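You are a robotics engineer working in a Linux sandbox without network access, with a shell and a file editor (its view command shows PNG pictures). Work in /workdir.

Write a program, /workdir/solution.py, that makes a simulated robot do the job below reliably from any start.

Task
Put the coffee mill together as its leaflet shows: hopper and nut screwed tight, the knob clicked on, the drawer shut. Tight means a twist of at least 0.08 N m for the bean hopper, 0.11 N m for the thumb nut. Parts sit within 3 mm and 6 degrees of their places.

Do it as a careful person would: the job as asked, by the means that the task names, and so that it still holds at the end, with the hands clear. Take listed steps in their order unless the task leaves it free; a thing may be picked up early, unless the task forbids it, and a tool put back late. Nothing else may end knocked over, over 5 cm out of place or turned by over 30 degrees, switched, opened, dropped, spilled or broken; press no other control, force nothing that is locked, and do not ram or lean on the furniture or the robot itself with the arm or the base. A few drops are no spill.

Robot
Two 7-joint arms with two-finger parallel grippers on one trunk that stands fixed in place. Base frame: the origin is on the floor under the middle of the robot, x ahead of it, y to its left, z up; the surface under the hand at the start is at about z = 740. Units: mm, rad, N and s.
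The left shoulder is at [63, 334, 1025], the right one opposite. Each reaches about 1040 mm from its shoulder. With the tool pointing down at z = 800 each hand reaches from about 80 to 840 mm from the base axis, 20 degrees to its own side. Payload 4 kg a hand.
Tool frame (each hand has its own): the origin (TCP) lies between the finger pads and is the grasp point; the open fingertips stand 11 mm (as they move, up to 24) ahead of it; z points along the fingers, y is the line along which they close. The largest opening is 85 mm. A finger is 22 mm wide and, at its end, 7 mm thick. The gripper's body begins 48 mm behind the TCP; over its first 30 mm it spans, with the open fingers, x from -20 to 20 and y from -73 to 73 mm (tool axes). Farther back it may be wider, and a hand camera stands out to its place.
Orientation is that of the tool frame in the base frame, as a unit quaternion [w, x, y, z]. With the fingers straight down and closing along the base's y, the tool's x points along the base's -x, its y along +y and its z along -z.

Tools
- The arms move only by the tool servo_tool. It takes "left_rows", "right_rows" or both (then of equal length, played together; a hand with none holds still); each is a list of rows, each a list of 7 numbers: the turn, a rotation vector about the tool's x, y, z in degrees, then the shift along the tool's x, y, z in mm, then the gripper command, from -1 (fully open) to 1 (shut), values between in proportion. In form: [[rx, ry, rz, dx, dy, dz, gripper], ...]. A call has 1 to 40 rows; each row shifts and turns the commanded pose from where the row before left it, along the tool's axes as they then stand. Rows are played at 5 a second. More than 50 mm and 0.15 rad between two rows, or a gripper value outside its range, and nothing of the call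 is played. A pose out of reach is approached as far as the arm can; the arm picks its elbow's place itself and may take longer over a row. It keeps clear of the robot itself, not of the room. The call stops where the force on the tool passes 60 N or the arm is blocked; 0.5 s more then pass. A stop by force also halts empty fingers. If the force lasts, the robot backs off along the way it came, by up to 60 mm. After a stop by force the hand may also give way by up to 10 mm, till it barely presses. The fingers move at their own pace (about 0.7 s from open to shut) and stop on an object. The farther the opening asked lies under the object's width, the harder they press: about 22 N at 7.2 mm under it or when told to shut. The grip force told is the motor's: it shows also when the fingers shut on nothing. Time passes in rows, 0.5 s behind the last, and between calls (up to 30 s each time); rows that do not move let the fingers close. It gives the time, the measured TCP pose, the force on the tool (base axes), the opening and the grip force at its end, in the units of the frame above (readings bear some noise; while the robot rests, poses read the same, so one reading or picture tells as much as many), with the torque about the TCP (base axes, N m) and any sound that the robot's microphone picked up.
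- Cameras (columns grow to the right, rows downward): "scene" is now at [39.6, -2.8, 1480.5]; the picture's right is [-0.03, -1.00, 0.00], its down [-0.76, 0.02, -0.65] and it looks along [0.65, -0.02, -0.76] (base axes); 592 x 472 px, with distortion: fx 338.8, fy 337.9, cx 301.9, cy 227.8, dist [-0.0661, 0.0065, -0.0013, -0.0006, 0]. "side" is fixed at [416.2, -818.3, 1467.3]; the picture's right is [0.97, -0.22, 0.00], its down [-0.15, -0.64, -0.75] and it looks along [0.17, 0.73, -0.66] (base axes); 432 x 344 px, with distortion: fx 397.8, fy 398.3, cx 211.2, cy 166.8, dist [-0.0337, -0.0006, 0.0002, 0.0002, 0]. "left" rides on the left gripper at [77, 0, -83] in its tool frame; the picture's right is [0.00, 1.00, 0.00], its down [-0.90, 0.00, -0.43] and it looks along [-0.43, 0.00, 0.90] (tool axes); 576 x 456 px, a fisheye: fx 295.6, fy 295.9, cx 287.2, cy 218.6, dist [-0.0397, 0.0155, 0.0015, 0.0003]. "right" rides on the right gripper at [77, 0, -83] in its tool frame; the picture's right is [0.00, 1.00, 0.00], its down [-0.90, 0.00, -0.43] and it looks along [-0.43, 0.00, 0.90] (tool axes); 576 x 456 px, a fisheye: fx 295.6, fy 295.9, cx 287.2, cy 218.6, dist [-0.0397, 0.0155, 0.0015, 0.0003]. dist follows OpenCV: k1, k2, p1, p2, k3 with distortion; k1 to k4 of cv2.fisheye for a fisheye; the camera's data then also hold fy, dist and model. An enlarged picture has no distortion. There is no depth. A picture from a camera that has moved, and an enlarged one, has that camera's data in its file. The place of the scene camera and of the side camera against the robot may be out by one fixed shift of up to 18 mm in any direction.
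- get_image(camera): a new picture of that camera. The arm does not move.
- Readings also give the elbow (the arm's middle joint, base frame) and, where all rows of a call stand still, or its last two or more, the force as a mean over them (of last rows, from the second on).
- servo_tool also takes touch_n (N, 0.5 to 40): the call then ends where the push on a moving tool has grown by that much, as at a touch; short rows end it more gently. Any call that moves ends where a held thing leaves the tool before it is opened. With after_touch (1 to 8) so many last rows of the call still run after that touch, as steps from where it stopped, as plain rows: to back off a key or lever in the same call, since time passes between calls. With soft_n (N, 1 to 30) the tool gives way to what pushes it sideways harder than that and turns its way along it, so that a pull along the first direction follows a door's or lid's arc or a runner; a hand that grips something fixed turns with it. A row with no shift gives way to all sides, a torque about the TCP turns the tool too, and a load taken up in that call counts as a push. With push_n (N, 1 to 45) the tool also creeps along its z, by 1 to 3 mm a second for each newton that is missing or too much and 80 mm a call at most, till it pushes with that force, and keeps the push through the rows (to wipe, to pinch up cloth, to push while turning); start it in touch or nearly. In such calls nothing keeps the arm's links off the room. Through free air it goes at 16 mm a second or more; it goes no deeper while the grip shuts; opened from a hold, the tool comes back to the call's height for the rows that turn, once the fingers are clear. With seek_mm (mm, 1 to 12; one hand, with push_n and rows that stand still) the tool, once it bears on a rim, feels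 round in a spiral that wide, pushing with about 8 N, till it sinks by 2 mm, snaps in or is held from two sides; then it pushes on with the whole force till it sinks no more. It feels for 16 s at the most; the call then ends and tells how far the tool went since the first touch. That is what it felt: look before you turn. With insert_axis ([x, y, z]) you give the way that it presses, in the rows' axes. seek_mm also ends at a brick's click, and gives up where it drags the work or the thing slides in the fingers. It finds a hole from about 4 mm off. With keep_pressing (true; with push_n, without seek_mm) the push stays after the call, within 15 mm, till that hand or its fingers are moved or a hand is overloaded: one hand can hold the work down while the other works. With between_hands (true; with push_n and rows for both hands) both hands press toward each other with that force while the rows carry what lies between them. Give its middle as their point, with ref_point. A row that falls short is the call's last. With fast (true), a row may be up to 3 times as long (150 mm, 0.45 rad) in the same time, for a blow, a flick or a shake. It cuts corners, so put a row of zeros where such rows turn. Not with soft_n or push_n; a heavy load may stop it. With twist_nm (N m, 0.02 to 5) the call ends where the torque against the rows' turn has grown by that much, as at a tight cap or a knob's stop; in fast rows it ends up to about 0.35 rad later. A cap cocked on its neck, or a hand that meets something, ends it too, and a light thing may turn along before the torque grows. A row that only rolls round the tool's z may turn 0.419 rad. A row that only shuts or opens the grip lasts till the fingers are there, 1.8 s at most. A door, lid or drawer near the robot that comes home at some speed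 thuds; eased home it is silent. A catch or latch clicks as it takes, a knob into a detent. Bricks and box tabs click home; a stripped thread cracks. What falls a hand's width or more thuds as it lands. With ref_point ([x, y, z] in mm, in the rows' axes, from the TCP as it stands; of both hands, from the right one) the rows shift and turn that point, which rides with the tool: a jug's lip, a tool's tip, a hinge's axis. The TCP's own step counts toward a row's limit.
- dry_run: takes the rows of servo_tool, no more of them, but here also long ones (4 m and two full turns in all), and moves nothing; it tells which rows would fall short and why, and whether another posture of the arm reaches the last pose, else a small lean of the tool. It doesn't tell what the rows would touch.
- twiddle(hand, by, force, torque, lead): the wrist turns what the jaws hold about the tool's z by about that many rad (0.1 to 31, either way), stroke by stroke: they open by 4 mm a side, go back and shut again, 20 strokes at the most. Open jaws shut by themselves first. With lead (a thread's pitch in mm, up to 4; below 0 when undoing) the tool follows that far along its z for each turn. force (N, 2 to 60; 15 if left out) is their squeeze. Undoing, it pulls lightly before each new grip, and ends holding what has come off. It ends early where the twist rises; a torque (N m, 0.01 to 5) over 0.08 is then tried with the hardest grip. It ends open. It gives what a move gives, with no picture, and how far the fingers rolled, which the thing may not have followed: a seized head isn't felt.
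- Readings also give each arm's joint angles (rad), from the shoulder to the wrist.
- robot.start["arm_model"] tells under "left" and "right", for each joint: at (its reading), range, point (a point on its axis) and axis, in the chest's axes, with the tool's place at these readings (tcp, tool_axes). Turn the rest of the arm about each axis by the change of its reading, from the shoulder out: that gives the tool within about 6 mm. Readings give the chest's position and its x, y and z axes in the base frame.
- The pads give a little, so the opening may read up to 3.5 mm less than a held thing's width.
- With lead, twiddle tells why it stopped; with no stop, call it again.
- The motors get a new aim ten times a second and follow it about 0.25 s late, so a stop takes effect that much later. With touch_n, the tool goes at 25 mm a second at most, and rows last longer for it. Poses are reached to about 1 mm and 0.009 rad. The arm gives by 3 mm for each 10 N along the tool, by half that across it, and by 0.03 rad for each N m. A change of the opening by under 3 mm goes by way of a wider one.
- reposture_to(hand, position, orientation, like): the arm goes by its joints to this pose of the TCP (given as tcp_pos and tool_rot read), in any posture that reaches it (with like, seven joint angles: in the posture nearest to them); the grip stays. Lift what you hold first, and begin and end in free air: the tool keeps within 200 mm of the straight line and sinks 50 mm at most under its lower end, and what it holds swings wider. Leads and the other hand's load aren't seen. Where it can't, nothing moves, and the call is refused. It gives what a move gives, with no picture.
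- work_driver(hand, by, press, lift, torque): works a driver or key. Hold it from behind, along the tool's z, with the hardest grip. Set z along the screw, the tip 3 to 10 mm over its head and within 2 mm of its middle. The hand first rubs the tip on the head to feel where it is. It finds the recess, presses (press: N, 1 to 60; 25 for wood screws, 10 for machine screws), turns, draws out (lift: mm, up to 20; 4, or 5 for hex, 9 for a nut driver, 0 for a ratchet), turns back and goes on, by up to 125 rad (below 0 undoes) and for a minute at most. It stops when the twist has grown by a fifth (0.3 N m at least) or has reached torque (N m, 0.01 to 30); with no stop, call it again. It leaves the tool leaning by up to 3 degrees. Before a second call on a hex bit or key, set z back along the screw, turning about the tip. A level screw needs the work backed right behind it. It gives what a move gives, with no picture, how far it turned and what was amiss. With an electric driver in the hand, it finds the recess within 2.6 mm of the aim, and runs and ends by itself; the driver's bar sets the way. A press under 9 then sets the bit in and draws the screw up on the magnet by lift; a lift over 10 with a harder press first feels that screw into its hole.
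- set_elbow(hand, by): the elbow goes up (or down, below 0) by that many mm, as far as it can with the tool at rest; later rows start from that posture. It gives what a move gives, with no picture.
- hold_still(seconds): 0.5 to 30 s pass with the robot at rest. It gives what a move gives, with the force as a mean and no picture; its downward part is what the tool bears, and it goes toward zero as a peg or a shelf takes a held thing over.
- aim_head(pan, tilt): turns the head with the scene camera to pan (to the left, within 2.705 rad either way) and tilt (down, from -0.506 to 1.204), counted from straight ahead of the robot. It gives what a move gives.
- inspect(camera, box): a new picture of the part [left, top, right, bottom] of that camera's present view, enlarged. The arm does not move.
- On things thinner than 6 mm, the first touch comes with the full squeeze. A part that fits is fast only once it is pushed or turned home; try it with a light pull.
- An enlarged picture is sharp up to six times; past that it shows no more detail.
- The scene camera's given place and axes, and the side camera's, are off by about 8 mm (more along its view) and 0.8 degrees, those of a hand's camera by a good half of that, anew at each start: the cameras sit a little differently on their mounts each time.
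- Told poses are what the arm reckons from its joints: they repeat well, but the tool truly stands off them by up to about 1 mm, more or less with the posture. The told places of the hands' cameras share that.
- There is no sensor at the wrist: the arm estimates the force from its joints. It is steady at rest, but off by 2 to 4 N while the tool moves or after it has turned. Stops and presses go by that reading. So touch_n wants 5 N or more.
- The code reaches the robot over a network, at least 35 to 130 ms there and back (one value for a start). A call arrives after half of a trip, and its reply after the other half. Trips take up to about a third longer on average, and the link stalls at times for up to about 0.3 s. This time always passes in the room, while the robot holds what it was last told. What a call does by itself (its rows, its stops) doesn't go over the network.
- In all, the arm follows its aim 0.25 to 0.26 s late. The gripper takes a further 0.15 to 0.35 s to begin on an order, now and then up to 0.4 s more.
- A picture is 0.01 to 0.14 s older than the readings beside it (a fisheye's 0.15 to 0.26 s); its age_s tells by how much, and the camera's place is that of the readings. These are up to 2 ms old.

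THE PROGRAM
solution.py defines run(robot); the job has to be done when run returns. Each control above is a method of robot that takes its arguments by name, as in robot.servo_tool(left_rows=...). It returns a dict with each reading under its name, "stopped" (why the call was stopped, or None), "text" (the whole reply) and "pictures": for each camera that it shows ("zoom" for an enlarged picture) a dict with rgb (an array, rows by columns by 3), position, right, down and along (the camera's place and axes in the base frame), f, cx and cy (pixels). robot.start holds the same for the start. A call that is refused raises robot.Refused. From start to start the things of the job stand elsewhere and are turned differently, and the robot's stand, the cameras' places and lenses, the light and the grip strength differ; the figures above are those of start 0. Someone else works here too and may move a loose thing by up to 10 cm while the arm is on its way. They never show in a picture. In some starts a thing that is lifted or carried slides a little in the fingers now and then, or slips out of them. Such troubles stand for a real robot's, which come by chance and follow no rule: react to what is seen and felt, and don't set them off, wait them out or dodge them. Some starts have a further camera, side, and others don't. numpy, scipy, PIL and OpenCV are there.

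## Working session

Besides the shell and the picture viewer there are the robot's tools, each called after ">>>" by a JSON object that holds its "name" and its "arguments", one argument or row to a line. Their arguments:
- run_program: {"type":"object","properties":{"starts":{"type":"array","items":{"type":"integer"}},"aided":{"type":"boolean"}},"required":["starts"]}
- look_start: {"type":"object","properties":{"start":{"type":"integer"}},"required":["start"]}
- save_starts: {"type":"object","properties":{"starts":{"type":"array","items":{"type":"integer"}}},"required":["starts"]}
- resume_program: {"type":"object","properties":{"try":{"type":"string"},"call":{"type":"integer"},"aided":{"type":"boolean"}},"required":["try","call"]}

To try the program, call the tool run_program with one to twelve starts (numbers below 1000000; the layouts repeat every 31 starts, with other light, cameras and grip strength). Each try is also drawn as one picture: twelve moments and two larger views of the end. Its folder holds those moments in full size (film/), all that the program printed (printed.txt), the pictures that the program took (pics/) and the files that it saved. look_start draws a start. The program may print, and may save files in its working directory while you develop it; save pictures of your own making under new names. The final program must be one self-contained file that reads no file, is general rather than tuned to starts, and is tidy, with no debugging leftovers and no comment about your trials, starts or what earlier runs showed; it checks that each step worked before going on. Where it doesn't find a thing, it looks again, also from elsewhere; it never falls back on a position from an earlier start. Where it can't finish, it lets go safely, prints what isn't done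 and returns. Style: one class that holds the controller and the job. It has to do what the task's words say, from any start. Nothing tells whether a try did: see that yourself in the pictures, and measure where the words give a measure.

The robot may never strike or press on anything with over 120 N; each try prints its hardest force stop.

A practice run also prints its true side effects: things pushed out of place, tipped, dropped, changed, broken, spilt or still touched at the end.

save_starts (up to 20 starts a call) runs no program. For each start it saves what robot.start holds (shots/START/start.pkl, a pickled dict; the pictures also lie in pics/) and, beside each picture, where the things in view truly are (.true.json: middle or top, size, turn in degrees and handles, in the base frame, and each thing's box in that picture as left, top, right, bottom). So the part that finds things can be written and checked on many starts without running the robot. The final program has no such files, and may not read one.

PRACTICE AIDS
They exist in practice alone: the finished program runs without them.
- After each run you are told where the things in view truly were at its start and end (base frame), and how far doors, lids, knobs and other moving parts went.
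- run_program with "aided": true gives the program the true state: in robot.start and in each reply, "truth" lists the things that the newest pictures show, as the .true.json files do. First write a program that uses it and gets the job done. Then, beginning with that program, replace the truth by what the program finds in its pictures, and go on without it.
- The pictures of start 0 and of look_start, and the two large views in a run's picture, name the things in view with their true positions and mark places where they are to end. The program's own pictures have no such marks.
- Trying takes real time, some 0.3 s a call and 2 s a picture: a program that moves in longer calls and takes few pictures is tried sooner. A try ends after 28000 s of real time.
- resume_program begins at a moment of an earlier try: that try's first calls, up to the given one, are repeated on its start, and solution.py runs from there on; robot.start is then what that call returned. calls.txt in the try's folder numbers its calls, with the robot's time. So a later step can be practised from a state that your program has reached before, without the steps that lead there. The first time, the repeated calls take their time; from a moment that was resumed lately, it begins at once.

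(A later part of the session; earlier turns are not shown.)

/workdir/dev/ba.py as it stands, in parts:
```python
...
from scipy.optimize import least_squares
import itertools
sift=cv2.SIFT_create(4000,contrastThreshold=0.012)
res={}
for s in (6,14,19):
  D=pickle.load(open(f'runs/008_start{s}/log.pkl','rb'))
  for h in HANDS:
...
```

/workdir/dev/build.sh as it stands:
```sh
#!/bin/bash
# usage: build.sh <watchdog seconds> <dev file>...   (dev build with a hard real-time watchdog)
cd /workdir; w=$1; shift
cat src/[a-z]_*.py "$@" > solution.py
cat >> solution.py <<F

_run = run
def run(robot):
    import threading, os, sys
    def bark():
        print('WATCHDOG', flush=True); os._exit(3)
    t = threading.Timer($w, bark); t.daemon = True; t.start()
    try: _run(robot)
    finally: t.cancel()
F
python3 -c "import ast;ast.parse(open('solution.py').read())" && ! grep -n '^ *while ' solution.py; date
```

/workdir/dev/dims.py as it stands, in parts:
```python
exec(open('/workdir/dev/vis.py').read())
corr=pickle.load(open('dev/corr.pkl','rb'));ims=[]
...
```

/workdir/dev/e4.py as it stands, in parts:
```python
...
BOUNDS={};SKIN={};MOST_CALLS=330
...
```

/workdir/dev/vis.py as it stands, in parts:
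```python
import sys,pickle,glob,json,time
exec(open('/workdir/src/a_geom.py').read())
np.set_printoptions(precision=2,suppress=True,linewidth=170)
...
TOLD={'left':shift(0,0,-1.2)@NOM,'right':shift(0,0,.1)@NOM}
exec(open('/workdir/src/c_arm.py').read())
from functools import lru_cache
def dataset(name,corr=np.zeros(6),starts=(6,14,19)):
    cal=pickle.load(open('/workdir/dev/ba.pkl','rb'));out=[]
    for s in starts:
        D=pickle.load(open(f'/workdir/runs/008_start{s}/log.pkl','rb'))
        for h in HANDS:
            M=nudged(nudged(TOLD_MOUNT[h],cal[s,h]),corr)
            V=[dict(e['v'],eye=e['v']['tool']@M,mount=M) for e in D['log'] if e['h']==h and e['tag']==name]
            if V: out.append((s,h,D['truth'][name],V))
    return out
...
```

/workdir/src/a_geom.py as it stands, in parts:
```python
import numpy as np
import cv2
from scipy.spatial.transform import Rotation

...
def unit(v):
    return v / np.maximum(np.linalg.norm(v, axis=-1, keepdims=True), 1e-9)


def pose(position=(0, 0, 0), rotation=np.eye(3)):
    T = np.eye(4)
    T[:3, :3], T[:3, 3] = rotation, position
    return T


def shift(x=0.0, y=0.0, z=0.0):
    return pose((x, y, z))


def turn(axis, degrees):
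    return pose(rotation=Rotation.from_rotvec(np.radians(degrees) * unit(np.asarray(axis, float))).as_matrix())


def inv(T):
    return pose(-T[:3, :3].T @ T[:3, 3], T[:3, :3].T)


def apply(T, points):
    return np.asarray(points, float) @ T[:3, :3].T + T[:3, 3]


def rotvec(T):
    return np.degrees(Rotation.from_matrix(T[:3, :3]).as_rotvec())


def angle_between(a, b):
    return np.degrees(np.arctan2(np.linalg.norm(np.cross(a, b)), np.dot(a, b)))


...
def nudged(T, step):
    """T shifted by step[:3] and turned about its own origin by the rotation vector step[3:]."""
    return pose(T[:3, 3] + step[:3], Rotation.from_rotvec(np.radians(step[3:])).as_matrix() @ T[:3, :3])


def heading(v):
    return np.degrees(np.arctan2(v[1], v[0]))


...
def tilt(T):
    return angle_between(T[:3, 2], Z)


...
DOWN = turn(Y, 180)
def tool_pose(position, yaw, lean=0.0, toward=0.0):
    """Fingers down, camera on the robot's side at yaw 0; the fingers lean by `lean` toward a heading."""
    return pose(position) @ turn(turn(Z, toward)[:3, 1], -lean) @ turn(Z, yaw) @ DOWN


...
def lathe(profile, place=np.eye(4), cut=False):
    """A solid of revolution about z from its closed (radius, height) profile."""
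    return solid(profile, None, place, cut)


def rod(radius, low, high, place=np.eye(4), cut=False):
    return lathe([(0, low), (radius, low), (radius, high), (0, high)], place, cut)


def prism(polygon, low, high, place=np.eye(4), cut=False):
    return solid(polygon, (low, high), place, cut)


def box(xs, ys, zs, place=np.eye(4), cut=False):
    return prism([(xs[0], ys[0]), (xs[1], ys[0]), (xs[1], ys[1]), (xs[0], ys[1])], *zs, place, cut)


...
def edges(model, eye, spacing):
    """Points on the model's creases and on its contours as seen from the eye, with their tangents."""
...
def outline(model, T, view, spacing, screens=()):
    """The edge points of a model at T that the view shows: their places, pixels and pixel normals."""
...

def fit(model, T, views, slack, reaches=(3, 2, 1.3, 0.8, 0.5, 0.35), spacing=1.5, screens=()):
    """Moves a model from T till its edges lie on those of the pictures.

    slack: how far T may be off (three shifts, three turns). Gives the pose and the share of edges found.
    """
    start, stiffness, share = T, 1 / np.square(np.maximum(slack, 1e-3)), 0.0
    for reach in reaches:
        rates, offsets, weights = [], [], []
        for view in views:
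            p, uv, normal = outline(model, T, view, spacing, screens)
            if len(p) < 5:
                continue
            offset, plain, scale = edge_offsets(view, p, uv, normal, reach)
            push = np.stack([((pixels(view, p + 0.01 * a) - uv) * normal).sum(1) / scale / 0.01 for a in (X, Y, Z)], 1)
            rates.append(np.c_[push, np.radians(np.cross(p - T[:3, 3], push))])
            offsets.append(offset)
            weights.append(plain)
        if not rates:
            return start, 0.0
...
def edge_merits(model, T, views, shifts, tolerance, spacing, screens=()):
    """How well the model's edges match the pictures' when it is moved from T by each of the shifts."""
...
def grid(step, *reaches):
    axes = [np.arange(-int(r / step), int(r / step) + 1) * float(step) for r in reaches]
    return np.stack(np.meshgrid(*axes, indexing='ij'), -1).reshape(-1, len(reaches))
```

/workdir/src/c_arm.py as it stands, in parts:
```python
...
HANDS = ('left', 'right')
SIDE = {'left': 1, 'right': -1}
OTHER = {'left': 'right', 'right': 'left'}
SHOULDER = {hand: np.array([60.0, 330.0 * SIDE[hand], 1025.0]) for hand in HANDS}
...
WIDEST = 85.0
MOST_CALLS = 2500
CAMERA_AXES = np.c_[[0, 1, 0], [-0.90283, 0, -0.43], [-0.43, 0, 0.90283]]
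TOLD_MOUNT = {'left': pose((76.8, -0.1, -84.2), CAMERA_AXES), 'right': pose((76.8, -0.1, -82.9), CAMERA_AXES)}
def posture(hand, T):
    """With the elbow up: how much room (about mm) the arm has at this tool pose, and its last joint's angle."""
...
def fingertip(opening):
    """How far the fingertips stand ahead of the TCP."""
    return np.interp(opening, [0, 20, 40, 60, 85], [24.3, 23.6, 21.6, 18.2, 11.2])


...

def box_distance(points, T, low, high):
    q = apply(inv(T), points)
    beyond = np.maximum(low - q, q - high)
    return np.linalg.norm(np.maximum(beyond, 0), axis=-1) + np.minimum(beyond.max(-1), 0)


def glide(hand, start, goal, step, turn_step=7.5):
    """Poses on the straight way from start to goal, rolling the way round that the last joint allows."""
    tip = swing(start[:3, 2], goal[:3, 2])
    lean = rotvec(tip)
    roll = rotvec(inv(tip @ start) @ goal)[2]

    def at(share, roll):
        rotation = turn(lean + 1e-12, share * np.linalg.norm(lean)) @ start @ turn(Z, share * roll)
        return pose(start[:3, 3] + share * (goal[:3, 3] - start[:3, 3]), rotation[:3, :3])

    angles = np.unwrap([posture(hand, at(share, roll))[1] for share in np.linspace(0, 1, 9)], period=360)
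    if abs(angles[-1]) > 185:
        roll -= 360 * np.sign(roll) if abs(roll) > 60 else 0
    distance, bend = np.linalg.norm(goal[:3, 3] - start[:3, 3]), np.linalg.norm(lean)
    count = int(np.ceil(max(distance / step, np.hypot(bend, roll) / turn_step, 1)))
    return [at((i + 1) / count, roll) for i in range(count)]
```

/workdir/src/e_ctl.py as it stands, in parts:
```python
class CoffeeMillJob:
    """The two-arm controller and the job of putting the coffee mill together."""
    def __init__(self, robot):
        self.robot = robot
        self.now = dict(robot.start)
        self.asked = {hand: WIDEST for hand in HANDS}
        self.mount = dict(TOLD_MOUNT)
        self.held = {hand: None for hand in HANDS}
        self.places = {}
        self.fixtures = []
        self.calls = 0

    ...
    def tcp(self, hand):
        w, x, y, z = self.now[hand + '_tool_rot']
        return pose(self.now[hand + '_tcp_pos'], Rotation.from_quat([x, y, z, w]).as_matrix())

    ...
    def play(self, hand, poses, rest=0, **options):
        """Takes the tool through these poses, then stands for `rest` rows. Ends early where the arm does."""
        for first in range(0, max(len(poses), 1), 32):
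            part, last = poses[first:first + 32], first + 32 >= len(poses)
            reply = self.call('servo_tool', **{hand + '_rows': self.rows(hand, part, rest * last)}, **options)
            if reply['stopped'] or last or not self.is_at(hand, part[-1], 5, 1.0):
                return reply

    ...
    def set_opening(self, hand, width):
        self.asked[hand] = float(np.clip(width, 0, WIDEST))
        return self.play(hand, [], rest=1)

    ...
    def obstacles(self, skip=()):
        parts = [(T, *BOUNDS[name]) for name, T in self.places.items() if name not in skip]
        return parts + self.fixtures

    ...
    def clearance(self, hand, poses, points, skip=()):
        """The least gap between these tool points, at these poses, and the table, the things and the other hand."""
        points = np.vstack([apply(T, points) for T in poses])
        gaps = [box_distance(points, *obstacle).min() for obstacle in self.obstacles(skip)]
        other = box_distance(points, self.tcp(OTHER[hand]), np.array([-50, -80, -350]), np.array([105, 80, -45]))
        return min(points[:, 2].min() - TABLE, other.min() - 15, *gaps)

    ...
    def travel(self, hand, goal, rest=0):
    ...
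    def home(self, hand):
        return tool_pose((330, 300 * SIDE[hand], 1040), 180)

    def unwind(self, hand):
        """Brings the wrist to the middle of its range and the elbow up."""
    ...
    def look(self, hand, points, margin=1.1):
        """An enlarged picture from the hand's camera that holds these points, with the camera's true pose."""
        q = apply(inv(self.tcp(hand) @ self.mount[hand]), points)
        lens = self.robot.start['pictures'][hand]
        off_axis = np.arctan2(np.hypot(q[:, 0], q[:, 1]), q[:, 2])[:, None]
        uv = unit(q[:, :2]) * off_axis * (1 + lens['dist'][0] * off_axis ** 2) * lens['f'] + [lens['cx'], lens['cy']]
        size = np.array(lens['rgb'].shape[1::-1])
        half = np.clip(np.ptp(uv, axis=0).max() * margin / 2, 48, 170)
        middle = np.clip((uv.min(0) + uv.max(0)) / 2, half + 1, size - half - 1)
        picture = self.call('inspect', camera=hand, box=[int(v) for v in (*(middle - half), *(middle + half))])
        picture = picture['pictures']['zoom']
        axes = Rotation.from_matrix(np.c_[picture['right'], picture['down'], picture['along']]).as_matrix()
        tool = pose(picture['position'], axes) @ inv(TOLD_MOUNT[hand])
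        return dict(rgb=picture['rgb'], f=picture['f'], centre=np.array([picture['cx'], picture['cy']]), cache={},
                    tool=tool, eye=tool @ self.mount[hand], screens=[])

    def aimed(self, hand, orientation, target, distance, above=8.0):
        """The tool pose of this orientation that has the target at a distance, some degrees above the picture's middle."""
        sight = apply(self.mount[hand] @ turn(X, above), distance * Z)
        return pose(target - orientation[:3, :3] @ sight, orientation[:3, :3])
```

View /tmp/m.png

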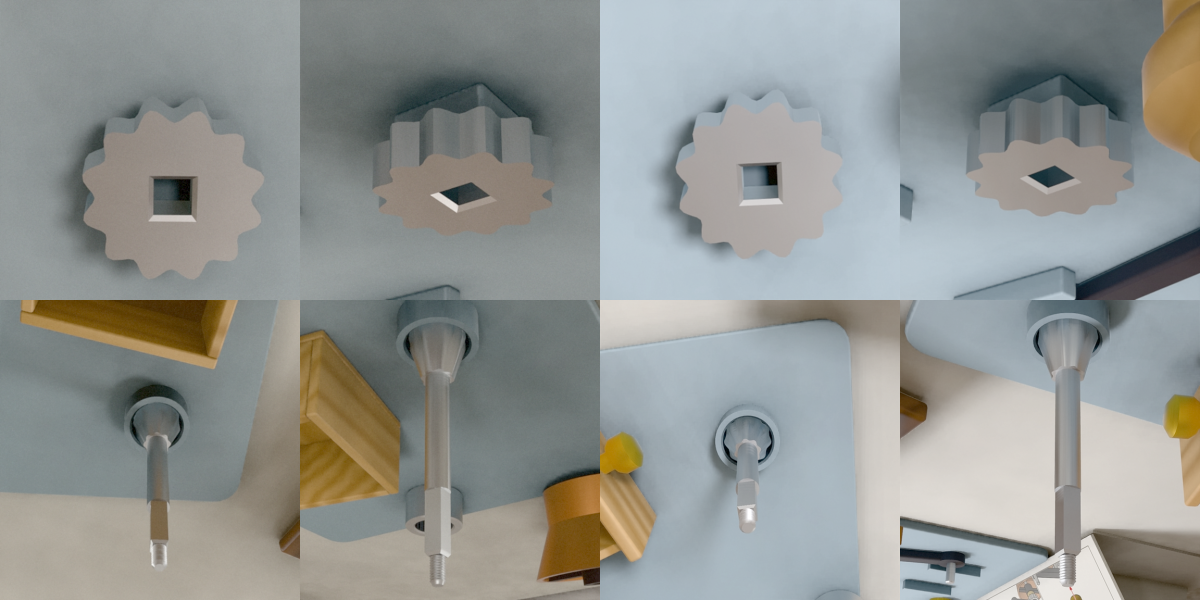

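```bash
cd /workdir; cat > src/b_models.py <<'E'


# ---------------------------------------------------------------- the mill's parts (each stands on its z = 0)

TABLE = 740.0


def square(half, low, high, cut=False):
    return box((-half, half), (-half, half), (low, high), cut=cut)


def slab(xs, ys, zs, radius=0.0):
    """A hull: a box whose plan is grown by a radius."""
    return np.array([xs[0], ys[0], zs[0]], float), np.array([xs[1], ys[1], zs[1]], float), radius


def post(radius, low, high, x=0.0, y=0.0):
    return slab((x, x), (y, y), (low, high), radius)


TEETH = [(r * np.cos(np.radians(a + d)), r * np.sin(np.radians(a + d)))
         for a in range(0, 360, 30) for r, d in ((16.0, 0), (19.1, 13), (19.1, 17))]

MODEL = dict(
    case=[square(66, 0, 12), box((-55, 55), (-52, 55), (12, 76)), box((-43, 43), (-52, 45), (12, 62), cut=True),
          box((-60.7, 60.7), (-57.7, 60.7), (76, 85.5)), lathe([(0, 85.5), (26.9, 85.5), (26.9, 96.6), (25.5, 98), (0, 98)]),
          lathe([(0, 74), (20.6, 74), (20.6, 97.1), (21.5, 98), (0, 98)], cut=True)],
    drawer=[box((-41.7, 41.7), (-32.3, 61.5), (0, 44.3)), box((-36.8, 36.8), (-32.3, 56.6), (5, 44.3), cut=True),
            box((-47, 47), (-40.3, -32.3), (0, 51.8)),
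            lathe([(0, 40.3), (4, 40.3), (4, 48.7), (9.6, 50.7), (9.6, 59), (6, 62), (0, 62)], shift(z=28.3) @ turn(X, 90))],
    ring=[lathe([(14.3, 0), (18.9, 0), (19.9, 1), (19.9, 23), (18.9, 24), (14.3, 24), (13.3, 23), (13.3, 1)])],
    spindle=[lathe([(0, 0), (13, 0), (13, 8.4), (6.9, 31.7), (5, 31.7), (5, 83.6), (0, 83.6)]), square(3.5, 83.6, 109.5),
             lathe([(0, 109.5), (3, 109.5), (3, 119), (2, 120), (0, 120)])],
    hopper=[lathe([(27.3, 0), (31.7, 0), (31.7, 23.8), (45.7, 60.2), (41.8, 60.2), (28.7, 21.3), (21.8, 21.3), (21.8, 12),
                   (27.3, 12)]),
            lathe([(8.2, 50.5), (15, 50.5), (15, 67.2), (9.4, 67.2), (8.2, 66)]),
            box((14, 42), (-4.5, 4.5), (53.2, 60.2)), box((-42, -14), (-4.5, 4.5), (53.2, 60.2))],
    bush=[lathe([(6.1, 0), (7.05, 0), (7.95, 0.9), (7.95, 12.9), (12.95, 12.9), (12.95, 23.1), (5.2, 23.1), (5.2, 0.9)])],
    setter=[prism(TEETH, 0, 10.1), square(3.93, 0, 9.1, cut=True), square(4.95, 9.1, 10.1, cut=True)],
    crank=[rod(11.9, 0, 15.1), square(3.9, 0, 15.1, cut=True), box((10, 70), (-6.7, 6.7), (0, 7)),
           rod(11.8, 0, 7.5, shift(79.6)), lathe([(0, 7.5), (4.1, 7.5), (4.1, 24.7), (3.3, 25.5), (0, 25.5)], shift(79.6))],
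    nut=[lathe([(0, 12), (3, 12), (3, 0), (12.85, 0), (12.85, 16.2), (9.75, 19.2), (0, 19.2)])],
    knob=[lathe([(0, 19), (4.2, 19), (4.2, 0), (12, 0), (12, 20), (16, 25.8), (16, 33.9), (9, 40), (0, 40)])])

HULL = dict(
    case=[slab((-66, 66), (-66, 66), (0, 12)), slab((-61, 61), (-58, 61), (0, 86)), post(27, 0, 98)],
    drawer=[slab((-42, 42), (-33, 62), (0, 45)), slab((-47, 47), (-41, -32), (0, 52)), slab((-10, 10), (-62, -40), (18, 38))],
    ring=[post(20, 0, 24)],
    spindle=[post(13, 0, 32), post(5, 0, 120)],
    hopper=[post(32, 0, 24), post(39, 24, 42), post(46, 42, 60), post(15, 0, 67)],
    bush=[post(8, 0, 13), post(13, 13, 23)],
    setter=[post(19, 0, 10)],
    crank=[post(12, 0, 15), slab((0, 80), (-7, 7), (0, 7)), post(12, 0, 8, x=80), post(4, 0, 26, x=80)],
    nut=[post(13, 0, 19)],
    knob=[post(12, 0, 24), post(16, 24, 40)])

SKIN = {name: edges(model, 1e4 * Z, 16.0 if name in ('case', 'drawer') else 6.0)[0] for name, model in MODEL.items()}
MIDDLE = {name: (skin.min(0) + skin.max(0)).round() / 2 * [name == 'crank', 0, 1] for name, skin in SKIN.items()}
RADIUS = {name: np.linalg.norm(skin - MIDDLE[name], axis=1).max() for name, skin in SKIN.items()}
E
python3 - <<'E'
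import re
s=open('/workdir/src/c_arm.py').read()
old=s[s.index('def box_distance'):s.index('def glide')]
new='''def fingers(opening):
    """A model of the two fingers and their links, in the tool frame."""
    tip, half = fingertip(opening), opening / 2
    side = [(half, tip), (half + 7.5, tip), (half + 15, tip - 32), (half + 24, tip - 44), (64, -70), (0, -70), (0, -48),
            (half * 0.8, -48), (half, tip - 38)]
    across = pose(rotation=np.c_[Y, Z, X])
    return [prism(np.multiply(side, (sign, 1)), -13, 13, across) for sign in (-1, 1)]


def finger_plates(opening):
    """The bright side plates of the fingers that the hand's camera sees."""
    half = (opening + np.interp(opening, [0, 20, 50, 85], [-0.65, 0.77, 0.2, 0])) / 2
    end = fingertip(opening) - 5.2 + np.interp(opening, [0, 20, 50, 85], [-0.29, 0.66, 1.24, 0])
    return [box((12.29, 12.3), (sign * (half + 0.95), sign * (half + 5.96)), (end - 33.7, end)) for sign in (-1, 1)]


def hull_distance(points, T, hull):
    q, nearest = apply(inv(T), points), np.inf
    for low, high, radius in hull:
        beyond = np.maximum(low - q, q - high)
        across = np.linalg.norm(np.maximum(beyond[:, :2], 0), axis=1) + np.minimum(beyond[:, :2].max(1), 0) - radius
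        gap = np.hypot(np.maximum(across, 0), np.maximum(beyond[:, 2], 0)) + np.minimum(np.maximum(across, beyond[:, 2]), 0)
        nearest = min(nearest, gap.min())
    return nearest


'''
s=s.replace(old,new)
open('/workdir/src/c_arm.py','w').write(s)
s=open('/workdir/src/e_ctl.py').read()
s=s.replace("parts = [(T, *BOUNDS[name]) for","parts = [(T, HULL[name]) for")
s=s.replace("""        gaps = [box_distance(points, *obstacle).min() for obstacle in self.obstacles(skip)]
        other = box_distance(points, self.tcp(OTHER[hand]), np.array([-50, -80, -350]), np.array([105, 80, -45]))
        return min(points[:, 2].min() - TABLE, other.min() - 15, *gaps)""","""        other = hull_distance(points, self.tcp(OTHER[hand]), [slab((-50, 105), (-80, 80), (-350, -45))]) - 15
        low = points[points[:, 2] < TABLE + 330]
        gaps = [hull_distance(low, *obstacle) for obstacle in self.obstacles(skip)] if len(low) else []
        return min(points[:, 2].min() - TABLE, other, *gaps)""")
s=s.replace("lens = self.robot.start['pictures'][hand]","lens = self.lens[hand]")
s=s.replace("        self.mount = dict(TOLD_MOUNT)\n","        self.lens = robot.start['pictures']\n        self.mount = dict(TOLD_MOUNT)\n")
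s+='''
    def calibrate(self, hand):
        """Finds where the hand's camera truly sits from how it sees the fingers at four openings."""
        pairs = []
        for width in (WIDEST, 50, 20, 0):
            self.set_opening(hand, width)
            self.play(hand, [], rest=3)
            tip, opening = fingertip(width), width if width in (0, WIDEST) else self.opening(hand)
            for side in (-1, 1) if width > 30 else (0,):
                corners = [(x, side * (width / 2 + 4) + y, tip + z) for x in (-11, 11) for y in (-12, 12) for z in (4, -42)]
                view = self.look(hand, apply(self.tcp(hand), corners))
                pairs.append((finger_plates(opening), dict(view, eye=self.mount[hand])))
        self.set_opening(hand, WIDEST)
        shifts = grid(1, 13, 13, 15)
        merits = sum(edge_merits(model, np.eye(4), [view], shifts, 0.6, 3) for model, view in pairs)
        T, share = fit(pairs, pose(shifts[merits.argmax()]), (3, 3, 3, 1, 1, 1), (1.5, 1.5, 1, 1, 0.7, 0.5, 0.3, 0.2, 0.15))
        if share > 0.5:
            self.mount[hand] = inv(T) @ self.mount[hand]
        return share
'''
open('/workdir/src/e_ctl.py','w').write(s)
s=open('/workdir/src/a_geom.py').read()
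s=s.replace("def fit(model, T, views, slack,","def fit(pairs, T, slack,").replace("""        for view in views:
            p, uv, normal = outline(model, T, view, spacing, screens)
            if len(p) < 5:""","""        for model, view in pairs:
            p, uv, normal = outline(model, T, view, spacing, screens)
            if len(p) < 5:""").replace("""Moves a model from T till its edges lie on those of the pictures.""","""Moves a thing from T till its edges lie on those of the pictures; pairs holds a model and a view of it each.""")
open('/workdir/src/a_geom.py','w').write(s)
E
cat > /tmp/t.py <<'E'
exec(open('/workdir/dev/vis.py').read());exec(open('/workdir/src/b_models.py').read())
print(MIDDLE,RADIUS,{k:len(v) for k,v in SKIN.items()})
cal=pickle.load(open('/workdir/dev/ba.pkl','rb'))
for s in(6,14,19):
  D=pickle.load(open(f'/workdir/runs/008_start{s}/log.pkl','rb'))
  for h in HANDS:
    t0=time.time()
    pairs=[(finger_plates(w if w in(0,85) else e['op']),dict(e['v'],eye=TOLD_MOUNT[h])) for e,w in zip([e for e in D['log'] if e['h']==h and e['tag']=='finger'],(85,85,50,50,20,0))]
    shifts = grid(1, 13, 13, 15)
    merits = sum(edge_merits(model, np.eye(4), [view], shifts, 0.6, 3) for model, view in pairs)
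    T, share = fit(pairs, pose(shifts[merits.argmax()]), (3, 3, 3, 1, 1, 1), (1.5, 1.5, 1, 1, 0.7, 0.5, 0.3, 0.2, 0.15))
    M=inv(T)@TOLD_MOUNT[h];R=nudged(nudged(TOLD_MOUNT[h],cal[s,h]),np.array([1.3,-.05,-5.2,0,-.08,-.05]))
    print(s,h,round(share,2),(M-TOLD_MOUNT[h])[:3,3],rotvec(M@inv(TOLD_MOUNT[h])),'diff',(M-R)[:3,3],rotvec(M@inv(R)),time.time()-t0)
E
python3 /tmp/t.py
```

```text
{'case': array([ 0.,  0., 49.]), 'drawer': array([ 0., -0., 26.]), 'ring': array([ 0.,  0., 12.]), 'spindle': array([ 0.,  0., 60.]), 'hopper': array([ 0. ,  0. , 33.5]), 'bush': array([ 0. , -0. , 11.5]), 'setter': array([0., 0., 5.]), 'crank': array([39.5,  0. , 13. ]), 'nut': array([ 0. , -0. ,  9.5]), 'knob': array([ 0.,  0., 20.])} {'case': np.float64(102.76672613253767), 'drawer': np.float64(76.60104619244947), 'ring': np.float64(22.737853900489377), 'spindle': np.float64(61.39218191268331), 'hopper': np.float64(52.92806438931997), 'bush': np.float64(17.38569814531473), 'setter': np.float64(19.272794945207096), 'crank': np.float64(53.50336438019575), 'nut': np.float64(15.98037859376304), 'knob': np.float64(23.323807579381203)} {'case': 330, 'drawer': 166, 'ring': 164, 'spindle': 107, 'hopper': 453, 'bush': 97, 'setter': 148, 'crank': 163, 'nut': 62, 'knob': 101}
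6 left 0.88 [-0.19 -3.66  0.75] [-0.33  0.12 -0.27] diff [0.   0.04 0.05] [0.   0.06 0.04] 0.8268887996673584
6 right 0.91 [ 3.55 -4.72  6.15] [-0.26  0.13  0.12] diff [0.12 0.03 0.18] [-0.    0.    0.04] 0.7523057460784912
14 left 0.88 [-2.56  0.9   3.17] [-0.07  0.37  0.29] diff [-0.09  0.08 -0.24] [0.   0.18 0.07] 0.7062158584594727
14 right 0.68 [ 5.71 -0.47 -9.84] [ 0.44 -0.09 -0.22] diff [0.11 0.08 0.39] [ 0.   -0.05  0.07] 0.712378978729248
19 left 0.86 [-0.46  4.67  5.13] [-0.1   0.18 -0.03] diff [0.03 0.03 0.1 ] [-0.01  0.04  0.04] 0.6997618675231934
19 right 0.74 [ 0.05 -2.04  0.38] [0.45 0.09 0.27] diff [-0.08 -0.01 -0.07] [-0.01  0.13  0.03] 0.6878836154937744
```

```bash
cd /workdir; python3 - <<'E'
s=open('/workdir/src/e_ctl.py').read()
s=s.replace("""        return dict(rgb=picture['rgb'], f=picture['f'], centre=np.array([picture['cx'], picture['cy']]), cache={},
                    tool=tool, eye=tool @ self.mount[hand], screens=[])
""","""        screens = [(fingers(self.opening(hand)), tool)]
        if self.held[hand]:
            screens.append((MODEL[self.held[hand][0]], tool @ self.held[hand][1]))
        return dict(rgb=picture['rgb'], f=picture['f'], centre=np.array([picture['cx'], picture['cy']]), cache={},
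                    tool=tool, eye=tool @ self.mount[hand], screens=screens)

    def look_at(self, hand, target, radius):
        across = (self.tcp(hand) @ self.mount[hand])[:3, :2].T
        return self.look(hand, target + radius * np.vstack([across, -across]))
""")
s=s.replace("""    def aimed(self, hand, orientation, target, distance, above=8.0):
        \"\"\"The tool pose of this orientation that has the target at a distance, some degrees above the picture's middle.\"\"\"
        sight = apply(self.mount[hand] @ turn(X, above), distance * Z)
        return pose(target - orientation[:3, :3] @ sight, orientation[:3, :3])
""","""    def vantage(self, hand, target, distance, azimuth, elevation, above, inverted):
        \"\"\"The tool pose whose camera sees the target along this way, some degrees above the picture's middle.\"\"\"
        slant = (CAMERA_SLANT - above) * (1 if inverted else -1)
        rotation = tool_pose((0, 0, 0), azimuth + 180 * inverted, 90 - elevation + slant, azimuth)[:3, :3]
        return pose(target - rotation @ apply(self.mount[hand] @ turn(X, above), distance * Z), rotation)

    def vantages(self, hand, target, radius, count, skip=(), nearest=180.0, elevations=(50, 65, 80)):
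        \"\"\"Tool poses with a free sight of the target, from ways that differ as much as they can.\"\"\"
        body, options = self.body(hand), []
        q = apply(inv(self.mount[hand]), body[body[:, 2] > -50])
        masked = np.degrees(np.arctan2(-q[:, 1], q[:, 2])).max()
        others = self.obstacles(skip)
        for elevation, azimuth, inverted in itertools.product(elevations, range(0, 360, 30), (False, True)):
            for distance in max(nearest, 2.8 * radius) + np.array([0, 50, 110, 180]):
                spread = np.degrees(radius / distance)
                above = np.clip(masked + spread + 2, 5, max(5, 38 - spread))
                T = self.vantage(hand, target, distance, azimuth, elevation, above, inverted)
                if posture(hand, T)[0] > 3 and self.clearance(hand, [T], body) > 25:
                    way = unit((T @ self.mount[hand])[:3, 3] - target)
                    sight = target + np.outer(np.arange(radius, distance, 8), way)
                    free = min([hull_distance(sight, *other) for other in others], default=99)
                    effort = np.linalg.norm(rotvec(inv(self.tcp(hand)) @ T))
                    options.append((T, way, 2 * min(free - min(radius, 20), 0) - distance / 8 - effort / 25 - tilt(T @ DOWN) / 6))
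                    break
        chosen = []
        for _ in range(min(count, len(options))):
            chosen.append(max(options, key=lambda o: o[2] + min([55] + [angle_between(o[1], c[1]) for c in chosen])))
        return sorted((T for T, _, _ in chosen), key=lambda T: abs(posture(hand, T)[1] - posture(hand, self.tcp(hand))[1]))

    def watch(self, hand, target, radius, count, skip=(), **limits):
        \"\"\"Pictures of the room round a point from several sides.\"\"\"
        views = []
        for T in self.vantages(hand, target, radius, count, skip, **limits):
            self.travel(hand, T, rest=2)
            views.append(self.look_at(hand, target, radius))
        return views

    def overview(self, hand, spots):
        \"\"\"Wide pictures from high above these spots of the table.\"\"\"
        views = []
        for x, y in spots:
            target = np.array([x, y, TABLE])
            for elevation in (90, 80, 70, 60):
                T = self.vantage(hand, target, 430, heading(target - SHOULDER[hand]) / 2, elevation, 14, True)
                if posture(hand, T)[0] > 3:
                    self.travel(hand, T, rest=1)
                    break
            views.append(self.look_at(hand, target, 200))
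        return views
""")
open('/workdir/src/e_ctl.py','w').write(s)
s=open('/workdir/src/c_arm.py').read()
s=s.replace("CAMERA_AXES = np.c_","CAMERA_SLANT = 25.5\nCAMERA_AXES = np.c_")
open('/workdir/src/c_arm.py','w').write(s)
s=open('/workdir/src/a_geom.py').read()
s=s.replace("import numpy as np\nimport cv2\n","import itertools\n\nimport cv2\nimport numpy as np\n")
open('/workdir/src/a_geom.py','w').write(s)
E
cat > dev/common.py <<'E'


import pickle, time
np.set_printoptions(precision=1, suppress=True, linewidth=200)
LONG = {'mill case': 'case', 'grounds drawer': 'drawer', 'burr ring': 'ring', 'burr spindle': 'spindle', 'bean hopper': 'hopper',
        'bearing bush': 'bush', 'grind setter': 'setter', 'crank': 'crank', 'thumb nut': 'nut', 'crank knob': 'knob'}
OUT = open('out.txt', 'w', buffering=1)
def say(*a): print(*a, file=OUT)
def true_pose(t):
    return pose(t['centre']) @ turn(Z, t['yaw']) @ turn(X, t['tilt'] if t['tilt'] > 60 else 0) @ pose(-MIDDLE[LONG[t['name']]])
def pack(v):
    return dict({k: x for k, x in v.items() if k not in ('rgb', 'cache', 'screens')}, png=cv2.imencode('.png', v['rgb'])[1], screens=[T for _, T in v['screens']])
E
cat > dev/e6.py <<'E'
MOST_CALLS=400
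def run(robot):
    j=CoffeeMillJob(robot);log=[]
    TR=robot.start['truth']
    for h in HANDS: j.unwind(h)
    for h in HANDS: say(h,'cal',j.calibrate(h),(j.mount[h]-TOLD_MOUNT[h])[:3,3],rotvec(j.mount[h]@inv(TOLD_MOUNT[h])))
    seen={}
    def note(ts):
        for t in ts: seen.setdefault((t['name'],t['centre'][1]>0 if 'board' in t['name'] and 0 else round(t['yaw']/400+t['centre'][1]/150) if 'board' in t['name'] else 0),t)
    call=j.call
    def c2(tool,**a):
        r=call(tool,**a)
        if tool=='inspect': note(r.get('truth',[]));j.tr=r.get('truth',[])
        if r.get('stopped'): say('STOP',tool,r['stopped'])
        return r
    j.call=c2;note(TR)
    for h in HANDS:
        s=SIDE[h]
        for v in j.overview(h,[(470,425*s),(470,255*s),(470,85*s),(720,85*s),(720,255*s),(720,425*s)]): log.append(dict(h=h,tag='survey',v=pack(v)))
        j.travel(h,j.home(h))
    say('survey done',j.now['clock'])
    for t in seen.values():
        if t['name'] in LONG: j.places[LONG[t['name']]]=true_pose(t)
        if t['name']=='grind setter': j.fixtures.append((pose(np.array(t['centre'])+[246,-6,112]),[slab((-96,96),(-210,210),(-133,133))]))
    for h in HANDS:
        for n,T in sorted(j.places.items(),key=lambda k:k[1][1,3]):
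            c=apply(T,MIDDLE[n])
            if (c[1]>0)!=(h=='left'): continue
            t0=time.time();V=j.watch(h,c,RADIUS[n]+15,3,skip=[n]);say(h,n,len(V),[(np.round(unit(v['eye'][:3,3]-c),1).tolist(),int(np.linalg.norm(v['eye'][:3,3]-c))) for v in V],j.now['clock'],round(time.time()-t0))
            log+=[dict(h=h,tag=n,v=pack(v),truth=j.tr) for v in V]
        j.travel(h,j.home(h))
    pickle.dump(dict(log=log,truth=list(seen.values()),mount=j.mount),open('log.pkl','wb'))
E
dev/build.sh 1500 dev/common.py dev/e6.py
```

```text
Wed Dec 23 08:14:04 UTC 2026
```

>>> {"name": "run_program", "arguments": {
  "starts": [0,7],
  "aided": true
}}

```text
start 0: the program ran to its end; ended at 206 s after 134 calls; force stops 0; side effects: none; picture: runs/009_start0/film.png
truly, at the start (base frame, mm): mill case middle [672.0, -70.0, 789.0], turned 176.0 degrees; grounds drawer middle [491.0, 247.0, 772.0], turned -37.0 degrees; burr ring middle [818.0, -31.0, 752.0], turned 158.0 degrees; burr spindle middle [557.0, 119.0, 808.0], turned -100.0 degrees; bearing bush middle [469.0, -69.0, 752.0], turned -161.0 degrees; grind setter middle [634.0, -326.0, 761.0], turned -90.0 degrees; crank middle [698.0, -371.0, 766.0], turned -116.0 degrees; bean hopper middle [796.0, 290.0, 778.0], turned 60.0 degrees; thumb nut middle [368.0, -304.0, 749.0], turned -176.0 degrees; crank knob middle [654.0, -268.0, 768.0], turned 8.0 degrees; parts board middle [644.0, -306.0, 751.0], turned -90.0 degrees; parts board middle [648.0, 174.0, 751.0], turned -100.0 degrees
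truly, at the end (base frame, mm): mill case middle [672.0, -70.0, 789.0], turned 176.0 degrees; grounds drawer middle [491.0, 247.0, 772.0], turned -37.0 degrees; burr ring middle [818.0, -31.0, 752.0], turned 158.0 degrees; burr spindle middle [557.0, 119.0, 808.0], turned -100.0 degrees; bearing bush middle [469.0, -69.0, 752.0], turned -161.0 degrees; grind setter middle [634.0, -326.0, 761.0], turned -90.0 degrees; crank middle [698.0, -371.0, 766.0], turned -116.0 degrees; bean hopper middle [796.0, 290.0, 778.0], turned 60.0 degrees; thumb nut middle [368.0, -304.0, 749.0], turned -176.0 degrees; crank knob middle [654.0, -268.0, 768.0], turned 8.0 degrees; parts board middle [644.0, -306.0, 751.0], turned -90.0 degrees

start 7: the program ran to its end; ended at 217 s after 135 calls; force stops 0; side effects: none; picture: runs/009_start7/film.png
truly, at the start (base frame, mm): mill case middle [703.0, 44.0, 789.0], turned -92.0 degrees; grounds drawer middle [682.0, 292.0, 774.0], turned 13.0 degrees; burr ring middle [437.0, 277.0, 752.0], turned 52.0 degrees; burr spindle middle [609.0, 185.0, 808.0], turned -90.0 degrees; bearing bush middle [473.0, -184.0, 752.0], turned 128.0 degrees; grind setter middle [684.0, -221.0, 761.0], turned -89.0 degrees; crank middle [743.0, -162.0, 768.0], turned 108.0 degrees; bean hopper middle [831.0, 374.0, 778.0], turned 108.0 degrees; thumb nut middle [577.0, -180.0, 757.0], turned -54.0 degrees; crank knob middle [655.0, -383.0, 761.0], turned 160.0 degrees; parts board middle [693.0, -201.0, 751.0], turned -89.0 degrees; parts board middle [689.0, 255.0, 751.0], turned -90.0 degrees
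truly, at the end (base frame, mm): mill case middle [703.0, 44.0, 789.0], turned -92.0 degrees; grounds drawer middle [682.0, 292.0, 774.0], turned 13.0 degrees; burr ring middle [437.0, 277.0, 752.0], turned 52.0 degrees; burr spindle middle [609.0, 185.0, 808.0], turned -90.0 degrees; bearing bush middle [473.0, -184.0, 752.0], turned 128.0 degrees; grind setter middle [684.0, -221.0, 761.0], turned -89.0 degrees; crank middle [743.0, -162.0, 768.0], turned 108.0 degrees; bean hopper middle [831.0, 374.0, 778.0], turned 108.0 degrees; thumb nut middle [577.0, -180.0, 757.0], turned -54.0 degrees; crank knob middle [655.0, -383.0, 761.0], turned 160.0 degrees
```

```bash
cd /workdir; cut -c1-170 runs/009_start0/out.txt; cat > dev/off.py <<'E'
import sys,pickle,glob,json,time,os
for f in sorted(glob.glob('/workdir/src/[a-z]_*.py')): exec(compile(open(f).read(),f,'exec'))
np.set_printoptions(precision=2,suppress=True,linewidth=170)
LONG = {'mill case': 'case', 'grounds drawer': 'drawer', 'burr ring': 'ring', 'burr spindle': 'spindle', 'bean hopper': 'hopper',
        'bearing bush': 'bush', 'grind setter': 'setter', 'crank': 'crank', 'thumb nut': 'nut', 'crank knob': 'knob'}
def true_pose(t):
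    return pose(t['centre']) @ turn(Z, t['yaw']) @ turn(X, t['tilt'] if t['tilt'] > 60 else 0) @ pose(-MIDDLE[LONG[t['name']]])
def unpack(v): return dict(v,rgb=cv2.imdecode(v['png'],1),cache={},screens=[(fingers(85),v['tool'])])
def load(s):
    D=pickle.load(open(sorted(glob.glob(f'/workdir/runs/0[01][019]_start{s}/log.pkl'))[-1],'rb'))
    V={}
    for e in D['log']: V.setdefault(e['tag'],[]).append(unpack(e['v']))
    return V,{LONG.get(t['name'],'board%d'%(t['centre'][1]>0 if t['centre'][1]>0 else 0)):t for t in D['truth']}
def overlay(view,items,gamma=.7,spacing=1.0):
    im=(255*(view['rgb']/255.)**gamma).astype(np.uint8).copy()
    for m,T in items:
        p,uv,n=outline(m,T,view,spacing)
        for u in uv: cv2.circle(im,tuple(np.round(u*16).astype(int)),14,(0,255,0),-1,cv2.LINE_AA,4)
    return im
def sheet(ims,cols=3,size=None,out='/tmp/m.png'):
    if size: ims=[cv2.resize(i,(size,int(size*i.shape[0]/i.shape[1])),interpolation=cv2.INTER_AREA) for i in ims]
    h=max(i.shape[0] for i in ims);w=max(i.shape[1] for i in ims)
    W=np.zeros((h*((len(ims)+cols-1)//cols),w*min(cols,len(ims)),3),np.uint8)
    for k,i in enumerate(ims): W[h*(k//cols):h*(k//cols)+i.shape[0],w*(k%cols):w*(k%cols)+i.shape[1]]=i
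    cv2.imwrite(out,W[...,::-1])
E
cat > /tmp/t.py <<'E'
exec(open('/workdir/dev/off.py').read())
V,T=load(0);sheet([v['rgb'] for v in V['survey']],4,330)
E
python3 /tmp/t.py
```

```text
left cal 0.9632801005196238 [-4.7  1.4 -0.5] [-0.1 -0.1  0.2]
right cal 0.7035824747804462 [-1.9 -0.4  2.9] [-0.  -0.1  0.2]
survey done 70.5
left spindle 3 [([0.2, 0.0, 1.0], 213), ([-0.3, 0.6, 0.8], 213), ([-0.6, -0.3, 0.8], 213)] 83.2 8
left drawer 3 [([0.2, 0.1, 1.0], 255), ([0.3, -0.6, 0.8], 255), ([-0.6, -0.3, 0.8], 257)] 93.2 6
left hopper 3 [([-0.4, -0.2, 0.9], 190), ([0.2, -0.0, 1.0], 190), ([-0.3, 0.6, 0.8], 189)] 106.0 8
right crank 3 [([0.1, -0.1, 1.0], 190), ([-0.3, 0.6, 0.8], 191), ([-0.6, -0.3, 0.8], 191)] 129.6 11
right setter 3 [([-0.4, -0.2, 0.9], 179), ([0.4, -0.0, 0.9], 180), ([0.0, 0.6, 0.8], 179)] 141.2 7
right nut 3 [([-0.0, 0.4, 0.9], 180), ([0.6, -0.3, 0.8], 180), ([-0.2, -0.4, 0.9], 179)] 151.7 6
right knob 3 [([-0.2, -0.4, 0.9], 180), ([0.4, -0.2, 0.9], 179), ([-0.3, 0.6, 0.8], 180)] 164.3 8
right case 3 [([-0.6, 0.3, 0.8], 329), ([0.1, 0.2, 1.0], 330), ([-0.3, -0.6, 0.8], 329)] 176.6 8
right bush 3 [([0.0, -0.4, 0.9], 180), ([0.6, 0.3, 0.8], 179), ([-0.6, 0.3, 0.8], 179)] 187.9 7
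right ring 3 [([-0.6, 0.0, 0.8], 290), ([-0.2, -0.0, 1.0], 229), ([-0.4, 0.2, 0.9], 289)] 203.0 9
```

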